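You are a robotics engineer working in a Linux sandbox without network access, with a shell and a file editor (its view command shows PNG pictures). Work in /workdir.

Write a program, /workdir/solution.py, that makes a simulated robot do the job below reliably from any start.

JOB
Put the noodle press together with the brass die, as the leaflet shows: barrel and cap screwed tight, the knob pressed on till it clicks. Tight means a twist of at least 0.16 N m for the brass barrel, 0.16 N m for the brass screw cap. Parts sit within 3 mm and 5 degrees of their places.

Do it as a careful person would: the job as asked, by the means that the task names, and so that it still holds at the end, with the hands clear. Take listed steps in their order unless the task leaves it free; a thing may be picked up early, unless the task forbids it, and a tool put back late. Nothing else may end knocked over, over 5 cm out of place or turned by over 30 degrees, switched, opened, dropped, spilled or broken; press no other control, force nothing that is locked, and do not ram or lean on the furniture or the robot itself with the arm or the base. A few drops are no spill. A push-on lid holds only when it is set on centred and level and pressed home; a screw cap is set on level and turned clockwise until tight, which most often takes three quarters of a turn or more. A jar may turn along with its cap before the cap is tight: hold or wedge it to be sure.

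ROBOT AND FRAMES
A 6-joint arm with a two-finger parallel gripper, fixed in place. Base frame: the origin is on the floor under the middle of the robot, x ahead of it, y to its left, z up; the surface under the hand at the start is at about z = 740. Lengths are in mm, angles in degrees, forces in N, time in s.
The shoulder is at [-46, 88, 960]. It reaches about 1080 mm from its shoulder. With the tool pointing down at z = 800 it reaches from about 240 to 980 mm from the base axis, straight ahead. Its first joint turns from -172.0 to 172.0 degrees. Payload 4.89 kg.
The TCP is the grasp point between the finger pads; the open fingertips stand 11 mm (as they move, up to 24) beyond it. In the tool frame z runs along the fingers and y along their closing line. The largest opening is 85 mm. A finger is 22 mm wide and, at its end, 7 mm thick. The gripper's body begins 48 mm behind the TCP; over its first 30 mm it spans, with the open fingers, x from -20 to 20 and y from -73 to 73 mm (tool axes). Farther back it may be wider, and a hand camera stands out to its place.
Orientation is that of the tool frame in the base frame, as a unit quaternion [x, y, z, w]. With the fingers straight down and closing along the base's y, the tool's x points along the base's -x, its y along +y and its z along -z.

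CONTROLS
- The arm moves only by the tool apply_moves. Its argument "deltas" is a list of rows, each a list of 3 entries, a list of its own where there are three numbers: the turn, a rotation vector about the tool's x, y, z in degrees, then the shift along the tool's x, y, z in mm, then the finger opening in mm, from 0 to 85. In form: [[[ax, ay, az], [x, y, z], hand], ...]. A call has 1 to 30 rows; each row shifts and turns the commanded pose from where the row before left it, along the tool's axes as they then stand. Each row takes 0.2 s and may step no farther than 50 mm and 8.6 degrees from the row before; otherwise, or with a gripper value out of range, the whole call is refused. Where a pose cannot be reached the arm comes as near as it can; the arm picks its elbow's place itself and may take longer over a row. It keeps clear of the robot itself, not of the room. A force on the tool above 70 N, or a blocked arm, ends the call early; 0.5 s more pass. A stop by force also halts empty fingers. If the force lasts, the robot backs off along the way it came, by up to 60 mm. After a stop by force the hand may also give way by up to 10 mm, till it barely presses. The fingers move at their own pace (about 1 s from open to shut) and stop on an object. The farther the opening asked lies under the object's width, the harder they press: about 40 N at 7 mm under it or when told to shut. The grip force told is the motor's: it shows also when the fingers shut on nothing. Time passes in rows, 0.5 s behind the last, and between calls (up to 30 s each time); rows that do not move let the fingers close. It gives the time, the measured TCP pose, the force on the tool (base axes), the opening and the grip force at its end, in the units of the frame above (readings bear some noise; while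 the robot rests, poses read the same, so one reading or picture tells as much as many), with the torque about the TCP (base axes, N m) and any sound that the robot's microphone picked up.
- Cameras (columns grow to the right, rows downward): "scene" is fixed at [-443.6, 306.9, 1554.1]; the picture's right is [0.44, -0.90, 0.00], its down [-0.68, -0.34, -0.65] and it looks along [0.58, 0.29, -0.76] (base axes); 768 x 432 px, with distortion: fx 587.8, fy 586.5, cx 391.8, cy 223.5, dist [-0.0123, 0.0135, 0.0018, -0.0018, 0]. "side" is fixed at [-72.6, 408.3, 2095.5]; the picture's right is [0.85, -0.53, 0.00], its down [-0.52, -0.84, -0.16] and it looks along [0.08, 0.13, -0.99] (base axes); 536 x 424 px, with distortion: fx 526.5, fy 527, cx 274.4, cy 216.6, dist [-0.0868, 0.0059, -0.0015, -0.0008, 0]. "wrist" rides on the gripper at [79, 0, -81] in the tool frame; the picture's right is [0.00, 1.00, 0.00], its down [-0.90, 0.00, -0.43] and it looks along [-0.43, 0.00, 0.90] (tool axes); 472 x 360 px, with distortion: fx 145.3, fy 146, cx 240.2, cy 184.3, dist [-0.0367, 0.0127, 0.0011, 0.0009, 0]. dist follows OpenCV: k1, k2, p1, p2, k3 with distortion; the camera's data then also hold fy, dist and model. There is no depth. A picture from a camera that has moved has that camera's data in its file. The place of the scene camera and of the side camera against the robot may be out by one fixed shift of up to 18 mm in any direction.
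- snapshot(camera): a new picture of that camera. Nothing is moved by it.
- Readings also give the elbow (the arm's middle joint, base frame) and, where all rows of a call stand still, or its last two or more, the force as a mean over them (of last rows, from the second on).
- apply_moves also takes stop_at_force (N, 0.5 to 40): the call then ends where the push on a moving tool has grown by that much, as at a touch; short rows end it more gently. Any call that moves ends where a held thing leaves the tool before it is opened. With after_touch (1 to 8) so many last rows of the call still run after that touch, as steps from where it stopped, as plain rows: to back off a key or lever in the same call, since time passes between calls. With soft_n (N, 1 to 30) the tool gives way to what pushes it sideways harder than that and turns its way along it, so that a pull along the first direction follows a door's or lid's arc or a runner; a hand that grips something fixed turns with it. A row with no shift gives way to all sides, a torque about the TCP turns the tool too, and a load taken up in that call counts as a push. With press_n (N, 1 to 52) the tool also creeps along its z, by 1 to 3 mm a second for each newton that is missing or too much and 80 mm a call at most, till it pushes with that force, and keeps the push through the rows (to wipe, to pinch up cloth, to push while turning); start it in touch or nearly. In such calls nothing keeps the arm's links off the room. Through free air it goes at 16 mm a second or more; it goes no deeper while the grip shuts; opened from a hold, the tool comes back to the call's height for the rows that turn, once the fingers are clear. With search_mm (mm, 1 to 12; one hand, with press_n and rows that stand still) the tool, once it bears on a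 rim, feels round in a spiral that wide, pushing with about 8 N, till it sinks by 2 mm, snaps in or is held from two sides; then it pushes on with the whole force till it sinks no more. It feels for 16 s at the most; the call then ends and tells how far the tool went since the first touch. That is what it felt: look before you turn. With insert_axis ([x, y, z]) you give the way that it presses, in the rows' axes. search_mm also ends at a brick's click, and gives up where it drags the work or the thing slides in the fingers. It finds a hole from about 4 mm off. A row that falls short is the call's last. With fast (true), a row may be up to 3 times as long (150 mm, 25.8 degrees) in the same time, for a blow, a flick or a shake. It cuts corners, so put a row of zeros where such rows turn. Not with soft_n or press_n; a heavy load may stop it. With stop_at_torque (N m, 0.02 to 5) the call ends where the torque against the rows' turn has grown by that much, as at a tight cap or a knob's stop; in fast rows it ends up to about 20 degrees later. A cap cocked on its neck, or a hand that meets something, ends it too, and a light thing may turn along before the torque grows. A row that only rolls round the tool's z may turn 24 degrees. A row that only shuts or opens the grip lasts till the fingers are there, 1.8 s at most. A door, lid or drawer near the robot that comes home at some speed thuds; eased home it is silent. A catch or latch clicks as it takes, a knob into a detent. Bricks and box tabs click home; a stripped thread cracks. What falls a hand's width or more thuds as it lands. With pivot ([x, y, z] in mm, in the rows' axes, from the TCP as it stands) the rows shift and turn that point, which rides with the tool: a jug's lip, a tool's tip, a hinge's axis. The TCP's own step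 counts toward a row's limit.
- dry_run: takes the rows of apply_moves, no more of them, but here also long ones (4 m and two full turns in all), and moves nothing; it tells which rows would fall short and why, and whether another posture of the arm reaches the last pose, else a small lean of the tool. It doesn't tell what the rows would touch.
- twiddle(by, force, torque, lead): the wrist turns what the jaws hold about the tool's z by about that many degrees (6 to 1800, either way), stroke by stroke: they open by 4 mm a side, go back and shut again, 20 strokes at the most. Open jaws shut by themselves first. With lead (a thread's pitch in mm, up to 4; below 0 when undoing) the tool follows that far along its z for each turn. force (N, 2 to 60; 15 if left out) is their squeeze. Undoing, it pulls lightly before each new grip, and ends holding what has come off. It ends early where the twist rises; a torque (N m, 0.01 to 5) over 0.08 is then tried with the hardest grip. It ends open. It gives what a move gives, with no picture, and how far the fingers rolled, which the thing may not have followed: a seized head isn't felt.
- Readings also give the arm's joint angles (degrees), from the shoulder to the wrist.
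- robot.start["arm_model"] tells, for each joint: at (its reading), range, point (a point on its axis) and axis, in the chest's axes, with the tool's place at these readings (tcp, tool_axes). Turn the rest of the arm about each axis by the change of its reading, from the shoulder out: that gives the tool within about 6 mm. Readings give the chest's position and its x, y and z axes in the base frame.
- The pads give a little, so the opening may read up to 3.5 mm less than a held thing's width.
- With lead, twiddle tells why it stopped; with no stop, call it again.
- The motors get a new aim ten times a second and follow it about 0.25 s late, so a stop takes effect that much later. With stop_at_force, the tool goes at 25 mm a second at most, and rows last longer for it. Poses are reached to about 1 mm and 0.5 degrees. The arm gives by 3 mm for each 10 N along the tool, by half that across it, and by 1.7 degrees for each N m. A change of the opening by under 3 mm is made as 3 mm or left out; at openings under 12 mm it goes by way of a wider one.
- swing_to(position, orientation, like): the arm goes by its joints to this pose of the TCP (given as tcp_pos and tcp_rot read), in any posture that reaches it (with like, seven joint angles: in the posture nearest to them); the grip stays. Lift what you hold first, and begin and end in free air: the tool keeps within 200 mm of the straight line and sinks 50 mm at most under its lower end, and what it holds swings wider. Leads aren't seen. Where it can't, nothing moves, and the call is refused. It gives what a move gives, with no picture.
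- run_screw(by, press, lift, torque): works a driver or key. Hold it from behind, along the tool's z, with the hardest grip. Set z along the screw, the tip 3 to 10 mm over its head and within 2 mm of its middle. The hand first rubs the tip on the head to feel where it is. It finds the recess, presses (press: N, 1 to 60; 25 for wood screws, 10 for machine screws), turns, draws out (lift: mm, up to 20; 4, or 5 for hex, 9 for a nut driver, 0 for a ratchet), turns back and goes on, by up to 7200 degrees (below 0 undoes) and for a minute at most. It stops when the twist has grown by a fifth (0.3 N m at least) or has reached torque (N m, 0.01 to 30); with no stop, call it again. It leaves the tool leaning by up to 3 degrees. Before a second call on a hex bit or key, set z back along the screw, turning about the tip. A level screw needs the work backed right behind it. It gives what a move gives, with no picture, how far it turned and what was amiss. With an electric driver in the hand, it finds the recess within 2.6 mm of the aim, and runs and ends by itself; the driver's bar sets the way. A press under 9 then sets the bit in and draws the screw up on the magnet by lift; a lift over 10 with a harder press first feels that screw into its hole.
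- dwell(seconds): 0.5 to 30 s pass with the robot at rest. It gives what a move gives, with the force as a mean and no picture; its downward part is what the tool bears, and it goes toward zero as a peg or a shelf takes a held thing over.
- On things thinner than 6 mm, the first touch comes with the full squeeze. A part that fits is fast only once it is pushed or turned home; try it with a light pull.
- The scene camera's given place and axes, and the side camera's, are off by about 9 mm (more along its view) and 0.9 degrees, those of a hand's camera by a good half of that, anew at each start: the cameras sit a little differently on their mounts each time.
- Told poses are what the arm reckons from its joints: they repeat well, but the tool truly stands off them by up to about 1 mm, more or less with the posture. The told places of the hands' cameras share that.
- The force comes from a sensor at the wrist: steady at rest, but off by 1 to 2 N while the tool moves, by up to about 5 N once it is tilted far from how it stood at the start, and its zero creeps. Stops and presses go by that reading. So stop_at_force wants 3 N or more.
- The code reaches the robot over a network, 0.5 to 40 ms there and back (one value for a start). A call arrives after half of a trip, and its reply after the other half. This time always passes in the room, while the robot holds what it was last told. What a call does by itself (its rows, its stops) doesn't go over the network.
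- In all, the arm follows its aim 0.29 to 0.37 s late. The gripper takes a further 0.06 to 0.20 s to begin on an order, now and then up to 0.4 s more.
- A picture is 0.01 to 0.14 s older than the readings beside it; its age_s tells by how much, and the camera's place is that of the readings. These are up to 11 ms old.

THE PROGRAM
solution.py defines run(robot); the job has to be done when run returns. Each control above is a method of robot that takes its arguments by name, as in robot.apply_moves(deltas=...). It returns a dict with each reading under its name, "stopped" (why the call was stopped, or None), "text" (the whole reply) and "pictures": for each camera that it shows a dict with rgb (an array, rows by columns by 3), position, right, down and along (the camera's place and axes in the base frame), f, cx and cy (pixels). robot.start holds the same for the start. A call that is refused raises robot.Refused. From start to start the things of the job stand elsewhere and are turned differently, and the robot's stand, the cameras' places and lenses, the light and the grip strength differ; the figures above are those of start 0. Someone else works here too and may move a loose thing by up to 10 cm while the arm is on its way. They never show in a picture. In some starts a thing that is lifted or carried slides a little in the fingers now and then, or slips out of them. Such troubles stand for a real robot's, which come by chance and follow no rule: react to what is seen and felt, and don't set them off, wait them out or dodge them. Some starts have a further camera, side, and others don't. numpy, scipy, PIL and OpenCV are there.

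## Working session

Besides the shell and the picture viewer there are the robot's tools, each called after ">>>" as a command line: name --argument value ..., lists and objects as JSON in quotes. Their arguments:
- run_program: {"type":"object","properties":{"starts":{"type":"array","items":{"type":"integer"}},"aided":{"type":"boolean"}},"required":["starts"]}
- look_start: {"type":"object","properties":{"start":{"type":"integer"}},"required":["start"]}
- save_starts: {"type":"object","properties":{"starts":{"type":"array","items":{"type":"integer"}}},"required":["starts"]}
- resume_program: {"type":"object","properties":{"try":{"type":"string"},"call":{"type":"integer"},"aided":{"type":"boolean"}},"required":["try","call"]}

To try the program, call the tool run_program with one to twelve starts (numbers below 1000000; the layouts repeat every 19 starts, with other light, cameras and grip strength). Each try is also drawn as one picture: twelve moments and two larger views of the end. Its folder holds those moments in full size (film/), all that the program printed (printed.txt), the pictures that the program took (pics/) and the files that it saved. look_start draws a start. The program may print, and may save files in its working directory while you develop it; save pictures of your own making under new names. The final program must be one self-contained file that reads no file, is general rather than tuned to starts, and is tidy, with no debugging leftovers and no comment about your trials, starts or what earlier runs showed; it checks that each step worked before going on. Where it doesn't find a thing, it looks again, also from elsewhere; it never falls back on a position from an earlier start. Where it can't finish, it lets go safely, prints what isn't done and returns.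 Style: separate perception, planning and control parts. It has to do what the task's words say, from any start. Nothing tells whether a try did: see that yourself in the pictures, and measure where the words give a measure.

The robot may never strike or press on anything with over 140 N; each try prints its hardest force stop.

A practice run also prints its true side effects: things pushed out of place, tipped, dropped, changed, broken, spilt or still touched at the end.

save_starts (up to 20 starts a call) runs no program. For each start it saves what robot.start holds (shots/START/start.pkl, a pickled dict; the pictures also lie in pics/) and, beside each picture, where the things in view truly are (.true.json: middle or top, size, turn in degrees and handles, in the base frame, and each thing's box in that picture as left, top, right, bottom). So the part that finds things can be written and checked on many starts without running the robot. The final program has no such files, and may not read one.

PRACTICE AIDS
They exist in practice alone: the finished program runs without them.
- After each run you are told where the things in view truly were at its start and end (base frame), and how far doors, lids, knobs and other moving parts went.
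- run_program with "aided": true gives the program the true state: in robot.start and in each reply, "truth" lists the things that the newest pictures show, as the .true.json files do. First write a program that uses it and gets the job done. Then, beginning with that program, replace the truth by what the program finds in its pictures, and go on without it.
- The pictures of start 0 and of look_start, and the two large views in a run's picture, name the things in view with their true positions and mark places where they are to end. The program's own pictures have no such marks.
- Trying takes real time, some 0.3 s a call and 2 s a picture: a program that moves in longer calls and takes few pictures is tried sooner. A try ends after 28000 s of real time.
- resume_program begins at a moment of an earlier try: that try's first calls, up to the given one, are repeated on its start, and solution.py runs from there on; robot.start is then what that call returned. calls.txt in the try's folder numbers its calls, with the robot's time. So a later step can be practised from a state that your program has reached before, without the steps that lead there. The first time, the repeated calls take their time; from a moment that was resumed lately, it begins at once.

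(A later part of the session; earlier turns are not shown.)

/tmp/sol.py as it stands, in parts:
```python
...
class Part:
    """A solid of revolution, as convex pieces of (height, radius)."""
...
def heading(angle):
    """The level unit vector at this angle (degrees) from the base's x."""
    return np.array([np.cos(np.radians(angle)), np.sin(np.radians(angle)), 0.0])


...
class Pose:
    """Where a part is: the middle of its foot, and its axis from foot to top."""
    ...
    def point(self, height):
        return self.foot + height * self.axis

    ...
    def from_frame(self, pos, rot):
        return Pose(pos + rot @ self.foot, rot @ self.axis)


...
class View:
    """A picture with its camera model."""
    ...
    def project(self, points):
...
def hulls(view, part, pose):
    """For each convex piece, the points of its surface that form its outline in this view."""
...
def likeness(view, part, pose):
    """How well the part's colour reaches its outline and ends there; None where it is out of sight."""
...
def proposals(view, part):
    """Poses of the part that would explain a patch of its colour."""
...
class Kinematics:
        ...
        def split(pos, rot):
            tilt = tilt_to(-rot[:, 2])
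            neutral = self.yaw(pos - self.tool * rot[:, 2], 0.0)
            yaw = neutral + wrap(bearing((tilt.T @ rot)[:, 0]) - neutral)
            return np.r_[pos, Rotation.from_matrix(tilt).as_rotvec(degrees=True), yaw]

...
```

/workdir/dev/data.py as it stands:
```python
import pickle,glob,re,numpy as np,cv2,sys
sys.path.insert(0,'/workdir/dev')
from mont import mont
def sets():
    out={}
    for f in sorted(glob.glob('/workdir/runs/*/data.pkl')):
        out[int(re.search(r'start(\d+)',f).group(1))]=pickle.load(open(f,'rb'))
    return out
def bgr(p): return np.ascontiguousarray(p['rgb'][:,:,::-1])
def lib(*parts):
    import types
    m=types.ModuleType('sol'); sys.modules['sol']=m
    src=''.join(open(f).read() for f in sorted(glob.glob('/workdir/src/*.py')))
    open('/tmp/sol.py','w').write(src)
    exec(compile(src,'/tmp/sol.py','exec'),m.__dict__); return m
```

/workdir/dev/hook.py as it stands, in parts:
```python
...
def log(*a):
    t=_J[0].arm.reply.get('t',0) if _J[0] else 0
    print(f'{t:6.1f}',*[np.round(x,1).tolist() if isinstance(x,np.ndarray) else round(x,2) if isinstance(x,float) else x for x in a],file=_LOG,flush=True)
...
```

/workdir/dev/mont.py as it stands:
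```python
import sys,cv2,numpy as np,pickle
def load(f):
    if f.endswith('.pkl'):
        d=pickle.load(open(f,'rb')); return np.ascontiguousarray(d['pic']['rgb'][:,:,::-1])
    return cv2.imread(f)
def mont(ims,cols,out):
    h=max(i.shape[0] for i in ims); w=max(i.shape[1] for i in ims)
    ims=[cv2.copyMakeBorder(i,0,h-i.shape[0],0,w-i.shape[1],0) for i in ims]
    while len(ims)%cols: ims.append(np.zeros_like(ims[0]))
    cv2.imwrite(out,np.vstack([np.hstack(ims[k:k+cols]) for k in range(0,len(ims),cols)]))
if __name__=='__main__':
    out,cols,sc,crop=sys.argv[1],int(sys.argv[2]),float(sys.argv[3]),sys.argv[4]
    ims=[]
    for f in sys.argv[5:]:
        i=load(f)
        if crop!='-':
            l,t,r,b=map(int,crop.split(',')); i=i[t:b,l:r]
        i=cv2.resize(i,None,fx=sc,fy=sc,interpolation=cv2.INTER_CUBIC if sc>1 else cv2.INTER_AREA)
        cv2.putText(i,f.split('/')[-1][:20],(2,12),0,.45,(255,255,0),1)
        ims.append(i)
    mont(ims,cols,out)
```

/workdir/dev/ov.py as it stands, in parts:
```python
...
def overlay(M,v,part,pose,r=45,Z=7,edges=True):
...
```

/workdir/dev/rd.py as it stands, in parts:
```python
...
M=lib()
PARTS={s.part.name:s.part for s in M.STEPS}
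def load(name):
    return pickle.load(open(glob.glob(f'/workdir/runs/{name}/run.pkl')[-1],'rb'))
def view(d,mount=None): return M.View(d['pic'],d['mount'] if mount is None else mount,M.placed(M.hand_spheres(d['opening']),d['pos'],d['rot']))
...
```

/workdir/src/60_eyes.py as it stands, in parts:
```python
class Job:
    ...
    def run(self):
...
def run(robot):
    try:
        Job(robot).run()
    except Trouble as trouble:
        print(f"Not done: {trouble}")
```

```bash
cd /workdir && cat src/50_arm.py src/60_eyes.py
```

```text
# ----------------------------------------------------------------------------
# Control
# ----------------------------------------------------------------------------

class Arm:
    """Moves in base coordinates, keeping track of the commanded pose."""

    def __init__(self, robot):
        self.robot = robot
        self.kin = Kinematics(robot.start)
        self.sounds = []
        self._read(robot.start)
        self.jaw = min(85.0, self.opening)
        self.aim = (self.pos, self.rot)

    def _read(self, reply):
        self.pos = np.array(reply["tcp_pos"], float)
        self.rot = Rotation.from_quat(reply["tcp_rot"]).as_matrix()
        self.opening = reply["opening"]
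        self.force = np.array(reply.get("mean force", reply["ft_force"]), float)
        self.torque = np.array(reply["torque"], float)
        self.sounds += re.findall(r"heard: (.*)", reply["text"])
        self.reply = reply
        return reply

    def _row(self, turned=(0, 0, 0), shift=(0, 0, 0)):
        return [[float(v) for v in turned], [float(v) for v in shift], float(self.jaw)]

    def _send(self, rows, **options):
        for first in range(0, len(rows), 30):
            reply = self._read(self.robot.apply_moves(deltas=rows[first:first + 30], **options))
            if reply["stopped"]:
                return reply["stopped"]
        return None

    def _rows(self, pos, rot, step, eased):
        pose, length, turned = self.kin.between(self.aim, (pos, rot))
        count = max(1, int(np.ceil(max(length / step, turned / 8.4))))
        weights = np.r_[0.3, 0.6, np.ones(count - 1), 0.6, 0.3] if eased and count > 1 else np.ones(count)
        rows, (last_pos, last_rot) = [], self.aim
        for fraction in np.cumsum(weights) / weights.sum():
            next_pos, next_rot = pose(fraction)
            rows.append(self._row(turn_between(last_rot, next_rot), last_rot.T @ (next_pos - last_pos)))
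            last_pos, last_rot = next_pos, next_rot
        return rows

    def move(self, pos, rot=None, step=45.0):
        """A move through free air; it ends at rest."""
        rot = self.aim[1] if rot is None else rot
        stopped = self._send(self._rows(pos, rot, step, eased=True) + [self._row()])
        miss, twist = self.pos - pos, turn_between(rot, self.rot)
        if stopped or np.linalg.norm(miss) > 6.0:
            self.aim = (self.pos, self.rot)
            if stopped or np.linalg.norm(miss) > 15.0:
                raise Trouble(f"a move fell short ({stopped})")
            return
        trust = 0.8 if np.linalg.norm(miss) > 0.8 else 0.4
        self.aim = (pos + trust * miss, rot @ turn(twist * (0.8 if np.linalg.norm(twist) > 0.45 else 0.3)))

    def feel(self, pos, force, step=3.0):
        """A slow straight move that ends at a touch. Returns whether it touched."""
        origin, rot = self.aim
        stopped = self._send(self._rows(pos, rot, step, eased=False), stop_at_force=force)
        way = unit(pos - origin)
        self.aim = (origin + way * ((self.pos - origin) @ way) if stopped else pos, rot)
        return bool(stopped)

    def press(self, force, search=None):
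        """Pushes along the tool with this force; with `search`, it first feels round for the way in."""
        options = {"search_mm": search} if search else {}
        self._send([self._row()] * 10, press_n=force, **options)
        self.aim = (self.pos, self.aim[1])

    def twiddle(self, by, torque, lead):
        """Turns the held part stroke by stroke. Returns how far it went and whether the twist ended it."""
        reply = self._read(self.robot.twiddle(by=by, force=30, torque=torque, lead=lead))
        self.aim, self.jaw = (self.pos, self.rot), min(85.0, self.opening)
        return abs(reply.get("fingers rolled", 0.0)), "twist" in (reply["stopped"] or "")

    def set_jaw(self, opening):
        self.jaw = float(np.clip(opening, 0.0, 85.0))
        self._send([self._row()])

    def rest(self):
        self._read(self.robot.dwell(seconds=0.5))

    def picture(self, camera="wrist"):
        return self.robot.snapshot(camera=camera)["pictures"][camera]


class Job:
    """Assembles the press step by step."""

    LOOK, HIGH, TOP = BENCH + 150.0, BENCH + 245.0, BENCH + 305.0
    TWIST = 0.24

    def __init__(self, robot):
        self.arm, self.start = Arm(robot), robot.start
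        self.kin = self.arm.kin
        self.mount = np.zeros(6)
        self.scene = None
        self.hold = None
        self.failed = []
        self.safe_height = BENCH

    # Looking

    def view(self):
        arm = self.arm
        return View(arm.picture(), self.mount, placed(hand_spheres(arm.opening), arm.pos, arm.rot))

    def stand_guesses(self):
        """Where the fixed cameras, and the hand's from where it is, show the stand; the likeliest first."""
        views = [View(self.arm.picture(name)) for name in self.start["pictures"] if name != "wrist"] + [self.view()]
        found = [(likeness(view, STAND, s.pose), s.values) for view in views for s in proposals(view, STAND)]
        return [at(values, BENCH) for _, values in sorted(found, key=lambda item: -item[0])]

    def circle_stand(self, place):
        """Views of the stand from all round and from straight above, following it as they show it."""
        views = []
        for spin, out, z in ((-90, 190, self.HIGH), (0, 190, self.HIGH), (90, 190, self.HIGH),
                             (130, 0, self.LOOK), (0, 0, self.LOOK), (-130, 0, self.LOOK)):
            rot = pointing_down(self.kin.yaw(place, spin))
            pos = at(place, z) + (out - CAMERA_OUT) * rot[:, 0]
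            if not views:
                self.arm.move(self.kin.within_reach(at(self.arm.pos, self.TOP), self.arm.rot))
                self.arm.move(self.kin.within_reach(at(pos, self.TOP), rot), rot)
            self.arm.move(self.kin.within_reach(pos, rot), rot)
            views.append(self.view())
            seen = max(proposals(views[-1], STAND), key=lambda s: likeness(views[-1], STAND, s.pose), default=None)
            if seen is None or len(views) > 1 and span(seen.values, place) > 30.0:
                return None
            place = at(seen.values, BENCH)
        return views, place

    def get_bearings(self):
        """Finds the stand, calibrates the hand camera on it and takes stock of the bench."""
        for attempt in range(6):
            guesses = self.stand_guesses()
            if not guesses:
                rot = pointing_down(self.kin.yaw(self.arm.pos, (0, 90, -90)[attempt % 3]))
                self.arm.move(self.kin.within_reach(at(self.arm.pos, self.TOP + 60.0), self.arm.rot))
                self.arm.move(self.kin.within_reach(self.arm.pos, rot), rot)
                continue
            circled = self.circle_stand(guesses[min(attempt // 3, len(guesses) - 1)])
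            if circled:
                views, place = circled
                mount, stand, agrees = calibrate(views, place)
                if agrees > 0.8:
                    self.mount, self.scene = mount, Scene(stand)
                    for view in views:
                        self.scene.track(view)
                    for view in views:
                        self.scene.chart(view)
                    return
        raise Trouble("the stand was not found")

    def planner(self, opening=None, without=None):
        return Planner(self.kin, Room(self.scene, without), opening or self.arm.opening, self.hold)

    def travel(self, pos, rot):
        for waypoint in self.planner(max(self.arm.opening, self.arm.jaw)).route(self.arm.aim, (pos, rot)):
            if np.linalg.norm(waypoint[0] - self.arm.aim[0]) > 2.0 or not np.allclose(waypoint[1], self.arm.aim[1], atol=0.02):
                self.arm.move(*waypoint)

    def look(self, chart=True):
        """Takes a picture, checks the hold on it and brings the scene up to date."""
        view = self.view()
        if self.hold:
            self.check_hold(view)
            view.clear[cover(view, self.hold.part, self.hold.pose.from_frame(self.arm.pos, self.arm.rot))] = 0.0
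        self.scene.track(view)
        if chart:
            self.scene.chart(view)
        return view

    def look_down_on(self, point, z, then_over=False):
        self.travel(*self.planner().look_pose(point, z, bearing(self.arm.rot[:, 0]), then_over))
        return self.look()

    def search(self, part, radius):
        """Looks over the bench in a ring round the stand, until the part shows."""
        centre = self.scene.stand.foot
        for angle in bearing(self.kin.base - centre) + np.array([0.0, 55.0, 110.0, -55.0, -110.0, 180.0]):
            point = centre + radius * heading(angle)
            planner = self.planner()
            pos, rot = planner.look_pose(point, self.HIGH, angle)
            if planner.margin(pos, rot) > 5.0:
                self.travel(pos, rot)
                self.look()
                guess = self.scene.best().get(part)
                if guess and guess.belief > 0.5:
                    return

    def locate(self, part):
        """Finds a loose part and measures its place from straight above."""
        radii = [180.0, 330.0]
        for attempt in range(8):
            guess = self.scene.best().get(part)
            if guess is None or guess.belief < 0.25 or attempt in (3, 5):
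                if not radii:
                    break
                self.search(part, radii.pop(0))
                continue
            view = self.look_down_on(guess.values, self.LOOK + 0.4 * max(part.height - 75.0, 0.0))
            near = [s.refit(view) for s in self.scene.sightings if s.part is part and span(s.values, guess.values) < 30.0]
            best = max(near, key=lambda s: s.agrees + (likeness(view, part, s.pose) or 0.0), default=None)
            if best and best.agrees > 0.65 and (likeness(view, part, best.pose) or 0.0) > 0.4:
                return best
        raise Trouble(f"the {part.name} was not found")

    def check_hold(self, view):
        if abs(self.arm.opening - self.hold.part.width) > 3.5:
            raise Trouble(f"the {self.hold.part.name} left the fingers")
        fit_held(view, self.hold.part, self.hold.pose, self.arm.pos, self.arm.rot)

    # Handling

    def pick(self, sighting, must_turn):
        part, arm = sighting.part, self.arm
        grasp = self.planner(jaw_for(part), part).grasp(sighting, bearing(arm.rot[:, 0]), self.failed, must_turn)
        arm.jaw = jaw_for(part)
        self.travel(grasp.above, grasp.rot)
        self.safe_height = grasp.above[2]
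        view = self.look(chart=False)
        if (likeness(view, part, sighting.pose) or 0.0) < 0.4 or span(sighting.refit(view).values, sighting.values) > 5.0:
            self.scene.doubted.append(sighting)
            raise Trouble(f"the {part.name} is not where it was seen")
        if arm.feel(grasp.pos, 7.0, step=4.0):
            self.failed.append(grasp)
            raise Trouble(f"the fingers met something beside the {part.name}")
        arm.set_jaw(part.width - 12.0)
        if abs(arm.opening - part.width) > 3.5:
            self.scene.doubted.append(sighting)
            raise Trouble(f"the fingers missed the {part.name}")
        gripped = sighting.pose.in_frame(arm.pos, arm.rot)
        self.hold = Hold(part, Pose(gripped.foot * [1, 0, 1], unit(gripped.axis * [1, 0, 1])))
        self.scene.remove(sighting)
        self.check_hold(self.view())
        arm.move(grasp.above, step=20.0)

    def release(self, rise):
        """Opens the fingers round the part and draws them straight up."""
        part, self.hold = self.hold.part, None
        self.arm.set_jaw(min(part.width + 14.0, 85.0))
        self.arm.move(self.kin.within_reach(self.arm.aim[0] + rise * UP, self.arm.aim[1]), step=15.0)

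    def set_down(self):
        """Puts the held part on a free spot, as nearly upright as the hold allows."""
        arm, part, planner = self.arm, self.hold.part, self.planner()
        for pos, rot, sighting in planner.set_downs(arm.pos, self.scene.stand):
            try:
                planner.route(arm.aim, (pos + 20.0 * UP, rot))
            except Trouble:
                continue
            self.travel(pos + 20.0 * UP, rot)
            self.safe_height = arm.pos[2]
            arm.feel(pos - 12.0 * UP, 4.0, step=1.5)
            self.release(rise_over(part, sighting.pose, pos))
            self.scene.restore(part, sighting)
            return
        raise Trouble(f"there is no free spot for the {part.name}")

    def fetch(self, part):
        """Ends with the part hanging upright in the hand, in line with the tool."""
        for moved in range(5):
            self.pick(self.locate(part), must_turn=moved > 0)
            if abs(self.hold.pitch) < 3.0:
                return
            self.set_down()
        raise Trouble(f"the {part.name} could not be stood upright")

    def find_stand(self, view):
        """Measures the stand's place; None if the view does not show it where it was thought to be."""
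        sighting = Sighting(STAND, 90.0, at(self.scene.stand.foot, 0.0)).refit(view)
        return sighting.pose if sighting.agrees > 0.6 else None

    def bring(self, step):
        """Carries the held part to just over its place."""
        arm = self.arm
        for _ in range(5):
            z = max(self.hold.tool_at(at((0, 0), BENCH + step.clear + 14.0), arm.rot)[2], self.LOOK)
            view = self.look_down_on(self.scene.stand.foot, z, then_over=True)
            stand = self.find_stand(view)
            if stand is None:
                self.search(STAND, 150.0)
            elif span(stand.foot, view.position) < 45.0 or not self.kin.reaches(arm.pos + at(stand.foot - view.position, 0.0), arm.rot):
                self.scene.stand = stand
                rot = pointing_down(bearing(arm.rot[:, 0]), self.hold.pitch)
                arm.move(self.hold.tool_at(stand.point(step.clear + 10.0), rot), rot, step=20.0)
                self.safe_height = arm.pos[2]
                again = self.find_stand(self.look(chart=False))
                if again and span(again.foot, stand.foot) < 3.0:
                    return
        raise Trouble("the stand was not found again")

    def foot_height(self):
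        return self.hold.pose.from_frame(self.arm.pos, self.arm.rot).foot[2] - BENCH

    def insert(self, step):
        """Lowers the held part until it bears, feeling for the way in where it sticks."""
        arm = self.arm
        for searched in range(3):
            arm.feel(arm.aim[0] + (step.touch - 4.0 - self.foot_height()) * UP, step.push, step=1.8)
            if self.foot_height() < step.touch + 2.2:
                return
            if searched < 2:
                arm.press(max(step.push, 8.0), search=4.0)
        raise Trouble(f"the {step.part.name} does not go in")

    def screw(self, step):
        """Turns the part clockwise until the twist says it is tight."""
        turned = 0.0
        while turned < 2400.0:
            rolled, tight = self.arm.twiddle(720.0, self.TWIST, step.lead)
            turned += max(rolled, 200.0)
            if tight:
                return
        raise Trouble(f"the {step.part.name} does not get tight")

    def press_home(self, step):
        """Presses on the part's top with the closed fingers. Returns the top's height over the bench."""
        arm = self.arm
        rot = pointing_down(bearing(arm.rot[:, 0]))
        top = self.scene.stand.point(step.top + finger_reach(0.0)) + step.aside * rot[:, 0]
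        self.safe_height = BENCH + max(step.top, step.clear) + finger_reach(0.0) + 10.0
        arm.move(at(arm.aim[0], max(arm.pos[2], self.safe_height)))
        arm.set_jaw(0.0)
        arm.move(at(top, arm.aim[0][2]), rot)
        arm.move(top + 10.0 * UP, step=15.0)
        if arm.feel(top - 4.0 * UP, 5.0, step=1.2) and step.press > 5.0:
            arm.press(step.press)
            arm.move(arm.aim[0] + 4.0 * UP)
            arm.feel(top - 4.0 * UP, 5.0, step=1.2)
        height = arm.pos[2] - finger_reach(0.0) - BENCH
        arm.move(at(arm.aim[0], self.safe_height + 10.0))
        arm.jaw = 85.0
        return height

    def install(self, step):
        self.fetch(step.part)
        self.bring(step)
        self.insert(step)
        if step.lead:
            self.screw(step)
        self.release(self.safe_height - self.arm.pos[2] + 30.0)
        self.scene.mounted.append(step)
        if abs(self.press_home(step) - step.top) > 2.5:
            raise Trouble(f"the {step.part.name} is not home")

    def recover(self):
        """Lifts clear and puts down whatever is in the hand."""
        arm = self.arm
        if self.hold and abs(arm.opening - self.hold.part.width) > 3.5:
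            self.scene.restore(self.hold.part)
            self.hold = None
        if not self.hold:
            arm.set_jaw(min(arm.opening + 20.0, 85.0))
        arm.move(at(arm.pos, max(arm.pos[2], self.safe_height)), step=15.0)
        if self.hold:
            self.set_down()

    def run(self):
        self.get_bearings()
        for step in STEPS:
            for attempt in range(5):
                try:
                    self.install(step)
                    break
                except Trouble as trouble:
                    print(f"{trouble}; trying again")
                    if step in self.scene.mounted:
                        raise
                    self.recover()
            else:
                raise Trouble("gave up")
        self.arm.move(self.kin.within_reach(at(self.arm.pos, self.TOP), self.arm.rot))


def run(robot):
    try:
        Job(robot).run()
    except Trouble as trouble:
        print(f"Not done: {trouble}")
```

```bash
cd /workdir && cat dev/hook.py dev/rd.py dev/ov.py dev/build.sh
```

```text
# ---- debugging hook
import pickle, time, traceback
_LOG=open('log.txt','w'); _D=[]; _T={}; _J=[None]; _ctx=[]
def log(*a):
    t=_J[0].arm.reply.get('t',0) if _J[0] else 0
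    print(f'{t:6.1f}',*[np.round(x,1).tolist() if isinstance(x,np.ndarray) else round(x,2) if isinstance(x,float) else x for x in a],file=_LOG,flush=True)
_N={'stand':'press stand','brass die':'brass noodle die','barrel':'brass barrel','plunger':'plunger','cap':'brass screw cap','knob':'red knob'}
def _true(part):
    t=_T.get(_N[part.name]); return (t['centre'],t['tilt'],t['yaw']) if t else None
class _Robot:
    def __init__(s,r): s.r=r; s.start=r.start; s.n=0
    def __getattr__(s,k):
        def f(**kw):
            rep=getattr(s.r,k)(**kw); s.n+=1
            for t in rep.get('truth') or []: _T[t['name']]=t
            if k=='snapshot':
                j=_J[0]; pic=dict(rep['pictures'][kw['camera']]); pic['rgb']=np.array(pic['rgb'])
                _D.append(dict(name='/'.join(_ctx),cam=kw['camera'],pic=pic,pos=j.arm.pos,rot=j.arm.rot,opening=j.arm.opening,truth=dict(_T),mount=j.mount,call=s.n,
                   hold=j.hold and (j.hold.part.name,j.hold.pose.foot,j.hold.pose.axis),stand=j.scene and j.scene.stand.foot))
            elif rep['stopped'] or 'heard' in rep['text'] or k=='twiddle' or 'press_n' in kw:
                log('   #',s.n,k,{a:b for a,b in kw.items() if a!='deltas'},np.array(rep['tcp_pos']),'F',np.array(rep['ft_force']),'Tz',rep['torque'][2],'o',rep['opening'],(rep['stopped'] or '')[:60],re.findall(r'heard: .*|fingers rolled: .*|search.*',rep['text']))
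            return rep
        return f
def _wrap(name,after=None):
    f=getattr(Job,name)
    def g(s,*a,**k):
        _ctx.append(name); c=time.process_time()
        try:
            r=f(s,*a,**k)
            if after: log(name,f'#{s.arm.robot.n} p{len(_D)-1}',*after(s,r,*a))
            return r
        except Trouble as e:
            log(name,f'#{s.arm.robot.n} p{len(_D)-1}','TROUBLE',e); raise
        finally: _ctx.pop()
    setattr(Job,name,g)
_wrap('get_bearings',lambda s,r:(s.mount,s.scene.stand.foot,_true(STAND),{p.name:(np.round(g.values).tolist(),g.slope,round(float(g.belief),2)) for p,g in s.scene.best().items()}))
_wrap('locate',lambda s,r,p:(p.name,r.slope,r.values,r.agrees,_true(p)))
_wrap('search',lambda s,r,p,rad:(p.name,rad))
_wrap('pick',lambda s,r,*a:(s.arm.opening,s.hold.pose.foot,'pitch',s.hold.pitch,'spin',s.arm.reply['joint angles'][-1]))
_wrap('set_down',lambda s,r:(s.arm.pos,s.scene.sightings[0].slope,s.scene.sightings[0].values))
_wrap('bring',lambda s,r,st:(s.scene.stand.foot,_true(STAND),'held',_true(st.part)))
_wrap('insert',lambda s,r,st:(s.foot_height(),s.arm.pos))
_wrap('screw'); _wrap('recover',lambda s,r:()); _wrap('press_home',lambda s,r,st:(st.part.name,r,st.top))
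_fh=fit_held
def fit_held(view,part,*a):
    r=_fh(view,part,*a); log('   held',f'p{len(_D)-1}',*r); return r
_init=Job.__init__
def _i(s,r): _init(s,r); _J[0]=s
Job.__init__=_i
_run=run
def run(robot):
    for t in robot.start.get('truth') or []: _T[t['name']]=t
    try: _run(_Robot(robot))
    except Exception: traceback.print_exc(file=_LOG); print('CRASH'); _LOG.flush()
    st={k:v for k,v in robot.start.items()}
    pickle.dump(dict(start=st,D=_D),open('run.pkl','wb')); log('cpu',time.process_time())
import sys,time; sys.path.insert(0,'/workdir/dev')
from data import *
M=lib()
PARTS={s.part.name:s.part for s in M.STEPS}
def load(name):
    return pickle.load(open(glob.glob(f'/workdir/runs/{name}/run.pkl')[-1],'rb'))
def view(d,mount=None): return M.View(d['pic'],d['mount'] if mount is None else mount,M.placed(M.hand_spheres(d['opening']),d['pos'],d['rot']))
def scene(R,upto):
    D=R['D']; first=[i for i,d in enumerate(D) if d['stand'] is not None][0]; m=D[first]['mount']
    sc=M.Scene(M.Pose(D[first]['stand'],M.UP)); vs=[view(d,m) for d in D[first-6:first]]
    for v in vs: sc.track(v)
    for v in vs: sc.chart(v)
    for d in D[first:upto+1]:
        if d['hold']: continue
        v=view(d); sc.track(v)
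        if 'pick' not in d['name']: sc.chart(v)
    return sc
import numpy as np,cv2
def overlay(M,v,part,pose,r=45,Z=7,edges=True):
    c=v.project(pose.point(part.height/2)); x0,y0=int(c[0])-r,int(c[1])-r
    im=cv2.copyMakeBorder(v.rgb[:,:,::-1].astype(np.uint8),300,300,300,300,0)[y0+300:y0+300+2*r,x0+300:x0+300+2*r]
    im=cv2.resize(im,None,fx=Z,fy=Z,interpolation=cv2.INTER_CUBIC)
    g=M.find_edges(v,part,pose,1.5)
    f=lambda p:(int((p[0]-x0+.5)*Z),int((p[1]-y0+.5)*Z))
    for p,q,w in zip(v.project(g.points),g.pixels,g.weights):
        cv2.circle(im,f(p),1,(255,255,0),-1)
        if w>.2 and edges: cv2.circle(im,f(q),1,(0,0,255),-1)
    return im
#!/bin/bash
cd /workdir; cat src/*.py > solution.py
[ "$1" = final ] || cat dev/hook.py >> solution.py
python3 -m pyflakes solution.py 2>/dev/null; python3 -m py_compile solution.py && wc -l solution.py
```

```bash
cd /workdir && cat runs/013_start46/log.txt; ls runs/013_start46; cat dev/data.py; cat > dev/t46.py <<'E'
from rd import *
R=load('013_start46'); D=R['D']
for i,d in enumerate(D[:14]):
    v=view(d) if d['cam']=='wrist' else M.View(d['pic'])
    ps=M.proposals(v,M.STAND)
    print(i,d['cam'],np.round(d['pos']),[(np.round(s.values[:2]),round(M.likeness(v,M.STAND,s.pose),2)) for s in ps], d['truth'].get('press stand',{}).get('centre'))
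E
cd dev && python3 t46.py
```

```text
 104.2 get_bearings #66 p35 TROUBLE the stand was not found
 104.2 cpu 3.37
calls.txt
film
film.png
log.txt
pics
printed.txt
run.pkl
solution.py
import pickle,glob,re,numpy as np,cv2,sys
sys.path.insert(0,'/workdir/dev')
from mont import mont
def sets():
    out={}
    for f in sorted(glob.glob('/workdir/runs/*/data.pkl')):
        out[int(re.search(r'start(\d+)',f).group(1))]=pickle.load(open(f,'rb'))
    return out
def bgr(p): return np.ascontiguousarray(p['rgb'][:,:,::-1])
def lib(*parts):
    import types
    m=types.ModuleType('sol'); sys.modules['sol']=m
    src=''.join(open(f).read() for f in sorted(glob.glob('/workdir/src/*.py')))
    open('/tmp/sol.py','w').write(src)
    exec(compile(src,'/tmp/sol.py','exec'),m.__dict__); return m
0 scene [-153.  502. 1091.] [(array([ 47., 764.]), 0.95)] [46.0, 749.0, 781.0]
1 side [-153.  502. 1091.] [(array([ 41., 753.]), 1.0)] [46.0, 749.0, 781.0]
2 wrist [-153.  502. 1091.] [] [46.0, 749.0, 781.0]
3 wrist [151. 736. 985.] [(array([ 42., 746.]), 0.97)] [46.0, 749.0, 781.0]
4 wrist [ 25. 637. 985.] [(array([ 44., 753.]), 0.95)] [46.0, 749.0, 781.0]
5 wrist [-65. 770. 985.] [] [46.0, 749.0, 781.0]
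6 scene [-65. 770. 985.] [(array([ 47., 764.]), 0.95)] [46.0, 749.0, 781.0]
7 side [-65. 770. 985.] [(array([ 41., 753.]), 1.0)] [46.0, 749.0, 781.0]
8 wrist [-65. 770. 985.] [] [46.0, 749.0, 781.0]
9 wrist [151. 736. 985.] [(array([ 42., 746.]), 0.96)] [46.0, 749.0, 781.0]
10 wrist [ 25. 636. 986.] [(array([ 44., 753.]), 0.95)] [46.0, 749.0, 781.0]
11 wrist [-66. 771. 985.] [] [46.0, 749.0, 781.0]
12 scene [-66. 771. 985.] [(array([ 47., 764.]), 0.95)] [46.0, 749.0, 781.0]
13 side [-66. 771. 985.] [(array([ 41., 753.]), 1.0)] [46.0, 749.0, 781.0]
```

```bash
cd /workdir/dev && cat mont.py; cat > t46.py <<'E'
from rd import *
R=load('013_start46'); D=R['D']
ims=[]
for i in (3,4,5):
    v=view(D[i]); ims.append(bgr(D[i]['pic']))
for i in (3,4,5):
    v=view(D[i]); ims.append(cv2.merge([(v.clear*120).astype(np.uint8),(v.classes['green']*255).astype(np.uint8),(v.classes['wood']*255).astype(np.uint8)]))
cv2.imwrite('/workdir/v/a.png',np.vstack([np.hstack(ims[:3]),np.hstack(ims[3:])]))
E
python3 t46.py
```

```text
import sys,cv2,numpy as np,pickle
def load(f):
    if f.endswith('.pkl'):
        d=pickle.load(open(f,'rb')); return np.ascontiguousarray(d['pic']['rgb'][:,:,::-1])
    return cv2.imread(f)
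def mont(ims,cols,out):
    h=max(i.shape[0] for i in ims); w=max(i.shape[1] for i in ims)
    ims=[cv2.copyMakeBorder(i,0,h-i.shape[0],0,w-i.shape[1],0) for i in ims]
    while len(ims)%cols: ims.append(np.zeros_like(ims[0]))
    cv2.imwrite(out,np.vstack([np.hstack(ims[k:k+cols]) for k in range(0,len(ims),cols)]))
if __name__=='__main__':
    out,cols,sc,crop=sys.argv[1],int(sys.argv[2]),float(sys.argv[3]),sys.argv[4]
    ims=[]
    for f in sys.argv[5:]:
        i=load(f)
        if crop!='-':
            l,t,r,b=map(int,crop.split(',')); i=i[t:b,l:r]
        i=cv2.resize(i,None,fx=sc,fy=sc,interpolation=cv2.INTER_CUBIC if sc>1 else cv2.INTER_AREA)
        cv2.putText(i,f.split('/')[-1][:20],(2,12),0,.45,(255,255,0),1)
        ims.append(i)
    mont(ims,cols,out)
```

View /workdir/v/a.png

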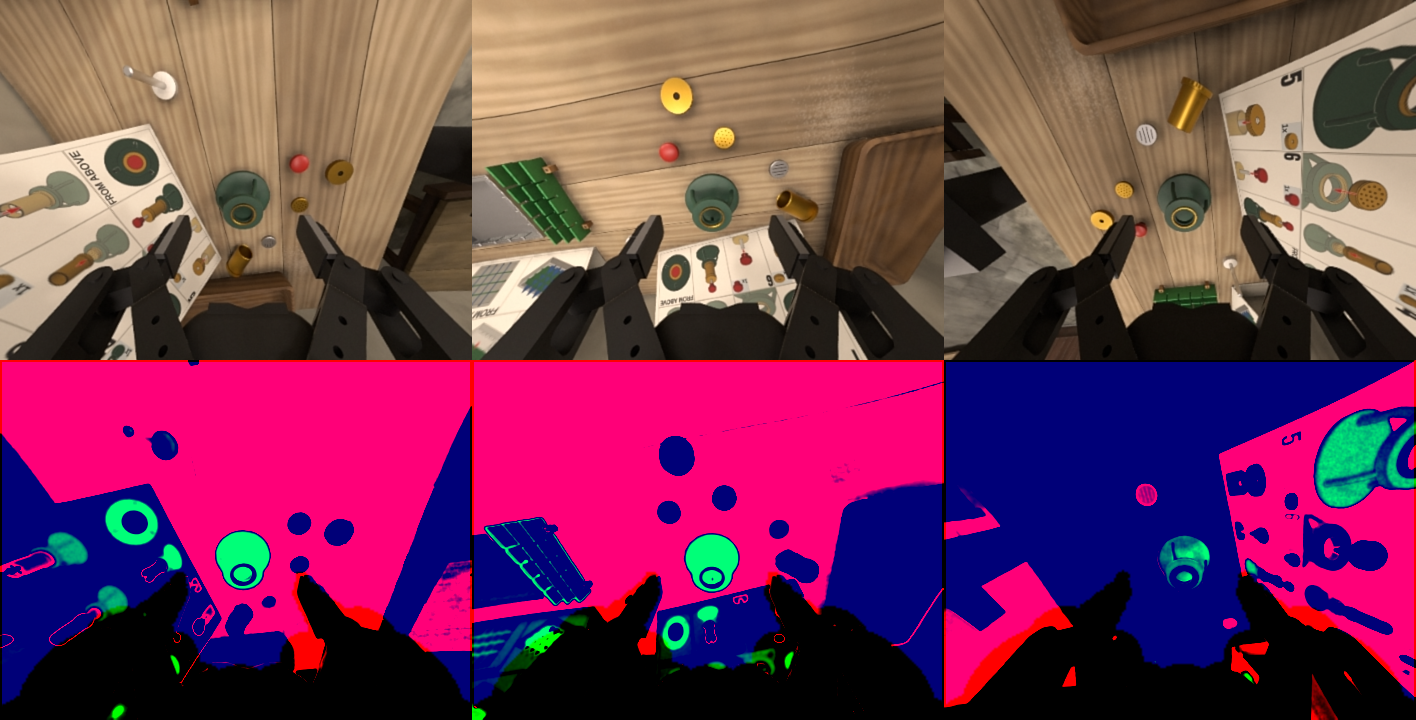

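```bash
cd /workdir/dev && cat > t47.py <<'E'
from rd import *
from scipy import ndimage
def ref(rgb):
    image = cv2.GaussianBlur(rgb.astype(np.float32), (0, 0), 0.8) + 4.0
    light = np.log(image[..., 1])
    red, blue = np.log(image[..., 0]) - light, np.log(image[..., 2]) - light
    warm = (red > 0.0) & (red < 0.45) & (blue < -0.1) & (blue > -0.65) & (red - blue > 0.2) & (light > 4.0)
    if warm.sum() < 500: warm = np.ones_like(warm)
    counts, reds, blues = np.histogram2d(red[warm], blue[warm], 60, [[-0.1, 0.5], [-0.65, -0.05]], weights=image[..., 1][warm] ** 2)
    i, j = np.unravel_index(ndimage.gaussian_filter(counts, 2.0).argmax(), counts.shape)
    t = warm & (np.hypot(red - reds[i], blue - blues[j]) < 0.06)
    return np.median(red[t]),np.median(blue[t]),np.median(light[t]),t.mean()
np.set_printoptions(precision=2,suppress=True,linewidth=200)
for f in sorted(glob.glob('/workdir/runs/*/run.pkl')):
    R=pickle.load(open(f,'rb'))
    a=np.array([ref(d['pic']['rgb']) for d in R['D'] if d['cam']=='wrist'])
    o=[ref(np.array(p['rgb']))[:3] for n,p in R['start']['pictures'].items() if n!='wrist']
    print(f.split('/')[-2],len(a),'med',np.median(a,0),'min',a.min(0),'max',a.max(0),np.array(o).ravel())
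E
python3 t47.py
```

```text
012_start29 27 med [ 0.15 -0.19  4.77  0.48] min [ 0.14 -0.19  4.61  0.27] max [ 0.15 -0.18  5.02  0.74] [ 0.12 -0.18  4.88  0.15 -0.19  4.82]
012_start3 34 med [ 0.15 -0.28  4.86  0.46] min [ 0.14 -0.29  4.63  0.23] max [ 0.15 -0.27  4.99  0.64] [ 0.15 -0.26  4.86  0.16 -0.27  4.87]
012_start31 35 med [ 0.18 -0.25  4.89  0.49] min [ 0.17 -0.25  4.54  0.31] max [ 0.19 -0.24  5.03  0.76] [ 0.17 -0.21  4.91  0.15 -0.21  4.93]
013_start29 44 med [ 0.15 -0.19  4.81  0.52] min [ 0.14 -0.19  4.68  0.27] max [ 0.15 -0.18  5.02  0.73] [ 0.12 -0.18  4.88  0.15 -0.19  4.82]
013_start38 89 med [ 0.14 -0.25  4.91  0.46] min [ 0.14 -0.26  4.57  0.26] max [ 0.15 -0.25  5.12  0.77] [ 0.11 -0.23  5.01  0.15 -0.24  4.94]
013_start39 38 med [ 0.15 -0.21  5.12  0.52] min [ 0.14 -0.23  4.83  0.37] max [ 0.15 -0.2   5.34  0.73] [ 0.13 -0.2   4.98  0.15 -0.21  4.94]
013_start40 37 med [ 0.12 -0.22  4.94  0.51] min [ 0.12 -0.24  4.64  0.2 ] max [ 0.14 -0.21  5.08  0.71] [ 0.11 -0.21  4.94  0.15 -0.21  4.92]
013_start42 38 med [ 0.17 -0.26  4.78  0.46] min [ 0.16 -0.27  4.54  0.26] max [ 0.18 -0.26  4.97  0.69] [ 0.14 -0.24  4.86  0.16 -0.28  4.93]
013_start43 38 med [ 0.11 -0.15  5.1   0.53] min [ 0.1  -0.16  4.87  0.32] max [ 0.12 -0.15  5.3   0.72] [ 0.14 -0.16  5.2   0.18 -0.18  5.12]
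013_start44 63 med [ 0.13 -0.24  4.96  0.45] min [ 0.13 -0.25  4.69  0.27] max [ 0.14 -0.23  5.08  0.8 ] [ 0.12 -0.23  5.03  0.12 -0.21  5.15]
013_start45 35 med [ 0.12 -0.21  5.12  0.52] min [ 0.12 -0.22  4.96  0.33] max [ 0.13 -0.2   5.22  0.78] [ 0.15 -0.22  5.03  0.12 -0.2   5.14]
013_start46 24 med [ 0.16 -0.21  5.01  0.35] min [ 0.1  -0.29  4.82  0.13] max [ 0.21 -0.13  5.3   0.52] [ 0.21 -0.28  4.64  0.18 -0.28  4.68]
013_start47 54 med [ 0.2  -0.27  4.72  0.51] min [ 0.19 -0.27  4.4   0.23] max [ 0.2  -0.26  4.88  0.74] [ 0.18 -0.28  4.96  0.17 -0.27  4.88]
```

```bash
cd /workdir/dev && tail -25 ../runs/013_start44/log.txt | cut -c1-220; echo; tail -22 ../runs/013_start38/log.txt | cut -c1-220; cat > t48.py <<'E'
from rd import *
for n in ('013_start44','013_start38'):
    R=load(n); last=None
    for i,d in enumerate(R['D']):
        t=d['truth'].get('red knob')
        if t and str({k:t[k] for k in ('centre','tilt','yaw')})!=last:
            last=str({k:t[k] for k in ('centre','tilt','yaw')}); print(n,i,d['name'],t)
E
python3 t48.py
```

```text
 380.9    # 131 twiddle {'by': 720.0, 'force': 30, 'torque': 0.24, 'lead': 1.7} [490.4, 515.6, 909.3] F [0.2, 0.4, 0.1] Tz 0.01 o 72.3 the twist at the wrist rose to the torque asked for ['fingers rolled: 350.0']
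 430.3    # 138 apply_moves {'stop_at_force': 5.0} [471.9, 499.9, 923.1] F [0.3, 0.2, 1.1] Tz 0.02 o 0.0 stopped in row 12: the force on the tool changed by as much  []
 435.3 press_home #139 p31 cap 158.7 159.0
 440.5 locate #142 p32 knob 90.0 [732.0, 315.0, 0.0] 1.0 ([732.0, 316.0, 755.0], 0, 80.0)
 449.6    held p34 [2.4, -2.5, 2.1] 0.96
 449.6    # 149 apply_moves {} [732.2, 315.8, 805.9] F [0.3, -0.2, -0.3] Tz -0.01 o 28.2 stopped in row 6: the held thing left the tool; the commande []
 451.2 pick #149 p34 TROUBLE a move fell short (stopped in row 6: the held thing left the tool; the commanded pose is now the measured one)
 453.6 recover #151 p34
 461.7 search #156 p36 knob 180.0
 472.7 search #163 p39 knob 330.0
 478.6 locate #166 p40 TROUBLE the knob was not found
 481.2 recover #168 p40
 487.3 search #174 p44 knob 180.0
 498.9 search #180 p46 knob 330.0
 504.9 locate #184 p48 TROUBLE the knob was not found
 507.7 recover #186 p48
 513.9 search #192 p52 knob 180.0
 525.5 search #198 p54 knob 330.0
 531.6 locate #202 p56 TROUBLE the knob was not found
 534.0 recover #204 p56
 540.2 search #210 p60 knob 180.0
 551.9 search #216 p62 knob 330.0
 558.0 locate #220 p64 TROUBLE the knob was not found
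 560.4 recover #222 p64
 560.4 cpu 18.13

 557.3    held p46 [1.8, -2.4, 2.4] 0.91
 559.3 pick #203 p46 39.5 [0.5, -0.0, 30.7] pitch -0.15 spin 10.1
 561.7    # 205 apply_moves {} [63.6, 707.1, 981.0] F [0.2, -0.5, -0.1] Tz 0.0 o 28.1 stopped in row 9: the held thing left the tool; the commande ['heard: thud']
 564.1 bring #205 p46 TROUBLE a move fell short (stopped in row 9: the held thing left the tool; the commanded pose is now the measured one)
 566.5 recover #207 p46
 584.6 search #220 p52 knob 180.0
 595.8 search #227 p55 knob 330.0
 600.6 locate #230 p56 TROUBLE the knob was not found
 603.2 recover #232 p56
 623.4 search #248 p65 knob 180.0
 634.4 search #254 p67 knob 330.0
 639.2 locate #258 p69 TROUBLE the knob was not found
 642.0 recover #260 p69
 662.3 search #276 p78 knob 180.0
 673.3 search #282 p80 knob 330.0
 678.1 locate #286 p82 TROUBLE the knob was not found
 680.5 recover #288 p82
 686.1 search #294 p86 knob 180.0
 696.2 search #300 p88 knob 330.0
 701.1 locate #304 p90 TROUBLE the knob was not found
 703.4 recover #306 p90
 703.4 cpu 29.57
013_start44 0 get_bearings {'name': 'red knob', 'centre': [732.0, 316.0, 755.0], 'size': [40.0, 40.0, 30.0], 'yaw': 80.0, 'tilt': 0, 'foot_top_z': [740.0, 770.0]}
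013_start44 35 locate/search {'name': 'red knob', 'centre': [740.0, 315.0, 758.0], 'size': [40.0, 40.0, 30.0], 'yaw': 116.0, 'tilt': 62, 'foot_top_z': [731.0, 784.0]}
013_start38 0 get_bearings {'name': 'red knob', 'centre': [282.0, 558.0, 755.0], 'size': [40.0, 40.0, 30.0], 'yaw': -11.0, 'tilt': 0, 'foot_top_z': [740.0, 770.0]}
013_start38 46 pick {'name': 'red knob', 'centre': [281.0, 559.0, 755.0], 'size': [40.0, 40.0, 30.0], 'yaw': -12.0, 'tilt': 0, 'foot_top_z': [740.0, 770.0]}
013_start38 47 locate/search {'name': 'red knob', 'centre': [217.0, 340.0, 760.0], 'size': [40.0, 40.0, 30.0], 'yaw': -34.0, 'tilt': 96, 'foot_top_z': [738.0, 782.0]}
```

```bash
cd /workdir/dev && cat > t49.py <<'E'
from rd import *
ims=[]
for n,idx in (('013_start44',range(33,49)),('013_start38',range(47,70))):
    R=load(n); out=[]
    for i in idx:
        d=R['D'][i]
        if d['cam']!='wrist': continue
        v=view(d); c=np.array(d['truth']['red knob']['centre']); p=v.project(c); dist=np.linalg.norm(v.position-c)
        if 10<p[0]<460 and 10<p[1]<350 and v.clear[int(p[1]),int(p[0])]>.5:
            r=int(32*145/dist)+3
            im=cv2.copyMakeBorder(bgr(d['pic']),100,100,100,100,0)[int(p[1])+100-r:int(p[1])+100+r,int(p[0])+100-r:int(p[0])+100+r]
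            im=cv2.resize(im,(170,170),interpolation=cv2.INTER_CUBIC); cv2.putText(im,f'{i} {dist:.0f}',(2,12),0,.45,(255,255,0),1); out.append((dist,im))
    ims+=[im for _,im in sorted(out,key=lambda x:x[0])[:8]]
mont(ims,8,'/workdir/v/a.png')
E
python3 t49.py
```

```text
(no output)
```

View /workdir/v/a.png

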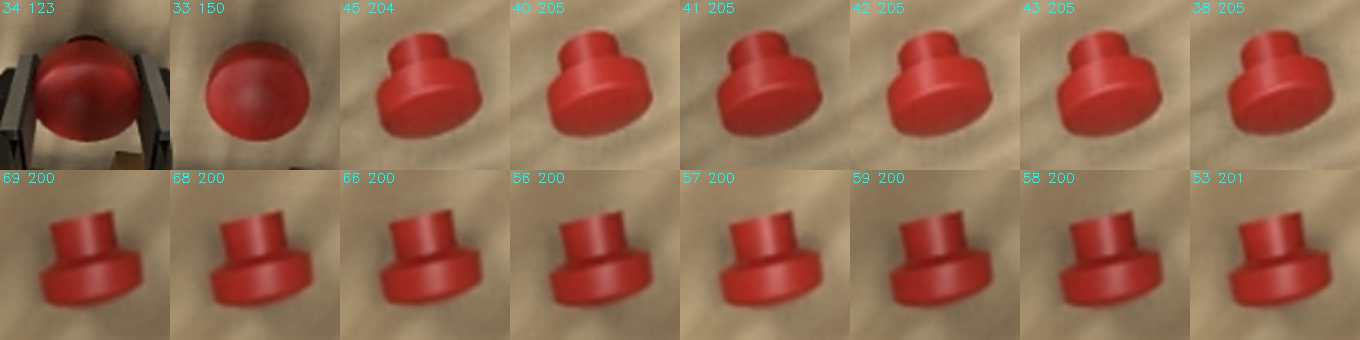

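```bash
cd /workdir/dev && cat > kfit.py <<'E'
from rd import *
from ov import overlay
from scipy.optimize import least_squares
sets=[]
for n,idx,slope in (('013_start44',(45,40,38,35,36,39),28),('013_start38',(69,56,53,52,50),-6)):
    R=load(n); vs=[]
    for i in idx:
        d=R['D'][i]; v=view(d); c=np.array(d['truth']['red knob']['centre']); p=v.project(c)
        if 10<p[0]<460 and 10<p[1]<350 and v.clear[int(p[1]),int(p[0])]>.5 and np.linalg.norm(v.position-c)<330: vs.append(v)
    sets.append((vs,c,slope))
def knob(q): return M.Part('knob','red',(((0,q[0]),(q[2],q[1])),((q[2],q[3]),(q[4],q[5]),(q[6],q[7]),(30,4))))
def pose(c,slope,head):
    ax=np.cos(np.radians(slope))*M.heading(head)+np.sin(np.radians(slope))*M.UP
    return M.Pose(c-15*ax,ax)
q=np.array([12,11.5,16,20,26,19,28.7,12.])
ps=[]
for vs,c,slope in sets:
    h=max(range(0,360,5),key=lambda h:M.likeness(vs[0],knob(q),pose(c,slope,h)) or 0); ps.append([c[0],c[1],h]); print(h,len(vs))
x=np.r_[q,np.ravel(ps)]
def res(x):
    out=[]
    for k,(vs,c,slope) in enumerate(sets):
        p=x[8+3*k:11+3*k]; P=pose(np.r_[p[:2],c[2]],slope,p[2])
        for v in vs:
            cc=v.project(c); r=22; Z=4
            x0,y0=int(cc[0])-r,int(cc[1])-r
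            m=np.zeros((2*r*8,2*r*8),np.uint8)
            for loop in M.hulls(v,knob(x[:8]),P):
                cv2.fillPoly(m,[np.round(((v.project(loop)-[x0,y0]+.5)*8-.5)*16).astype(np.int32)],255,cv2.LINE_8,4)
            m=cv2.GaussianBlur(cv2.resize(m.astype(np.float32)/255,(2*r,2*r),interpolation=cv2.INTER_AREA),(0,0),.7)
            im=cv2.copyMakeBorder(v.rgb,50,50,50,50,cv2.BORDER_REPLICATE)[y0+50:y0+50+2*r,x0+50:x0+50+2*r]
            t=im[...,1]/(im[...,0]+1); t=(0.86-t)/(0.86-.25); t=np.clip(t,0,1)
            out.append((m-t).ravel())
    return np.concatenate(out+[(x[:8]-q)*.1])
def jac(x):
    return np.array([(res(x+e)-res(x-e))/(2*e.sum()) for e in np.diag([.3]*10+[2,.3,.3,2])]).T
r=least_squares(res,x,jac,max_nfev=20); x=r.x; print(np.round(x,1),r.cost)
ims=[]
for k,(vs,c,slope) in enumerate(sets):
    p=x[8+3*k:11+3*k]; P=pose(np.r_[p[:2],c[2]],slope,p[2])
    ims+=[overlay(M,v,knob(x[:8]),P,22,6,False) for v in vs[:5]]
mont(ims,5,'/workdir/v/a.png')
E
python3 kfit.py
```

```text
25 3
55 3
[ 11.2  12.   14.3  19.   24.6  19.1  27.3  13.5 740.1 314.5  28.7 217.8
 341.2  56. ] 53.544976566620576
```

View /workdir/v/a.png

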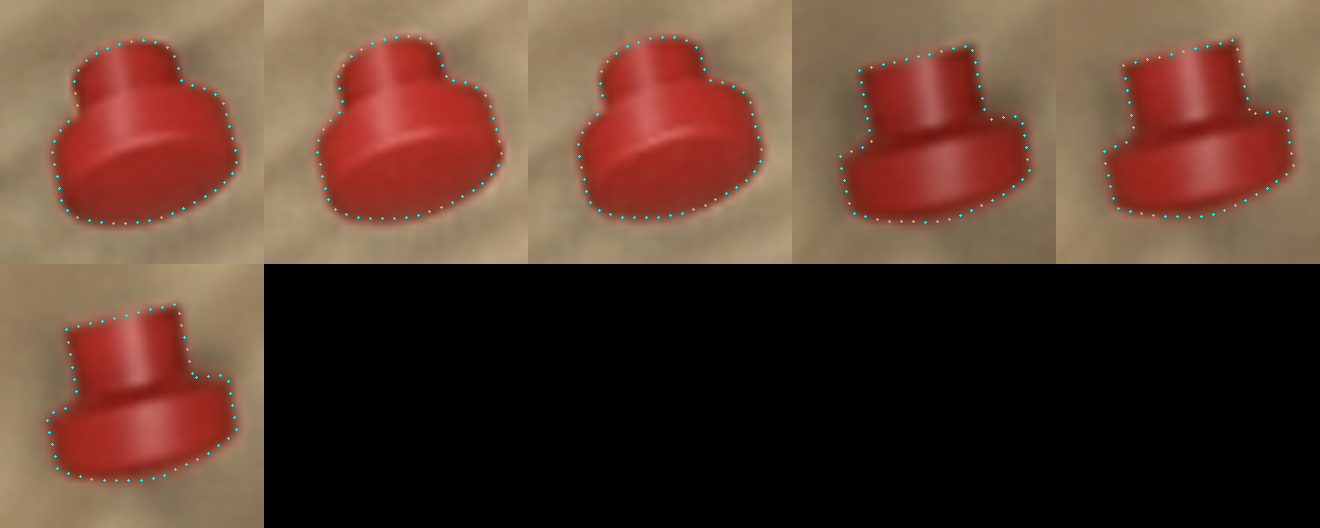

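```bash
cd /workdir/dev && cat > slide.py <<'E'
from rd import *
N={'brass die':'brass noodle die','barrel':'brass barrel','plunger':'plunger','cap':'brass screw cap','knob':'red knob'}
pat=sys.argv[1] if len(sys.argv)>1 else '*'
for f in sorted(glob.glob(f'/workdir/runs/{pat}/run.pkl')):
    R=pickle.load(open(f,'rb')); out=[]
    for i,d in enumerate(R['D']):
        if not d['hold'] or N[d['hold'][0]] not in d['truth']: continue
        part=PARTS[d['hold'][0]]; P=M.Pose(*d['hold'][1:]).from_frame(d['pos'],d['rot']); t=d['truth'][N[part.name]]
        e=d['rot'].T@(np.array(t['centre'])-P.point(part.height/2)); tilt=np.degrees(np.arccos(P.axis[2]))-t['tilt']
        if np.abs(e).max()>1.7 or abs(tilt)>1.5: out.append(f"p{i} {part.name} {d['name'].split('/')[-1]} {np.round(e,1)} {tilt:.0f}")
    print(f.split('/')[-2],out)
E
python3 slide.py
```

```text
012_start29 []
012_start3 []
012_start31 []
013_start29 []
013_start38 []
013_start39 []
013_start40 []
013_start42 []
013_start43 []
013_start44 []
013_start45 ['p25 plunger bring [-0.4  0.9  2.5] 0', 'p36 knob bring [-0.3  0.  -0.7] -5']
013_start46 []
013_start47 []
```

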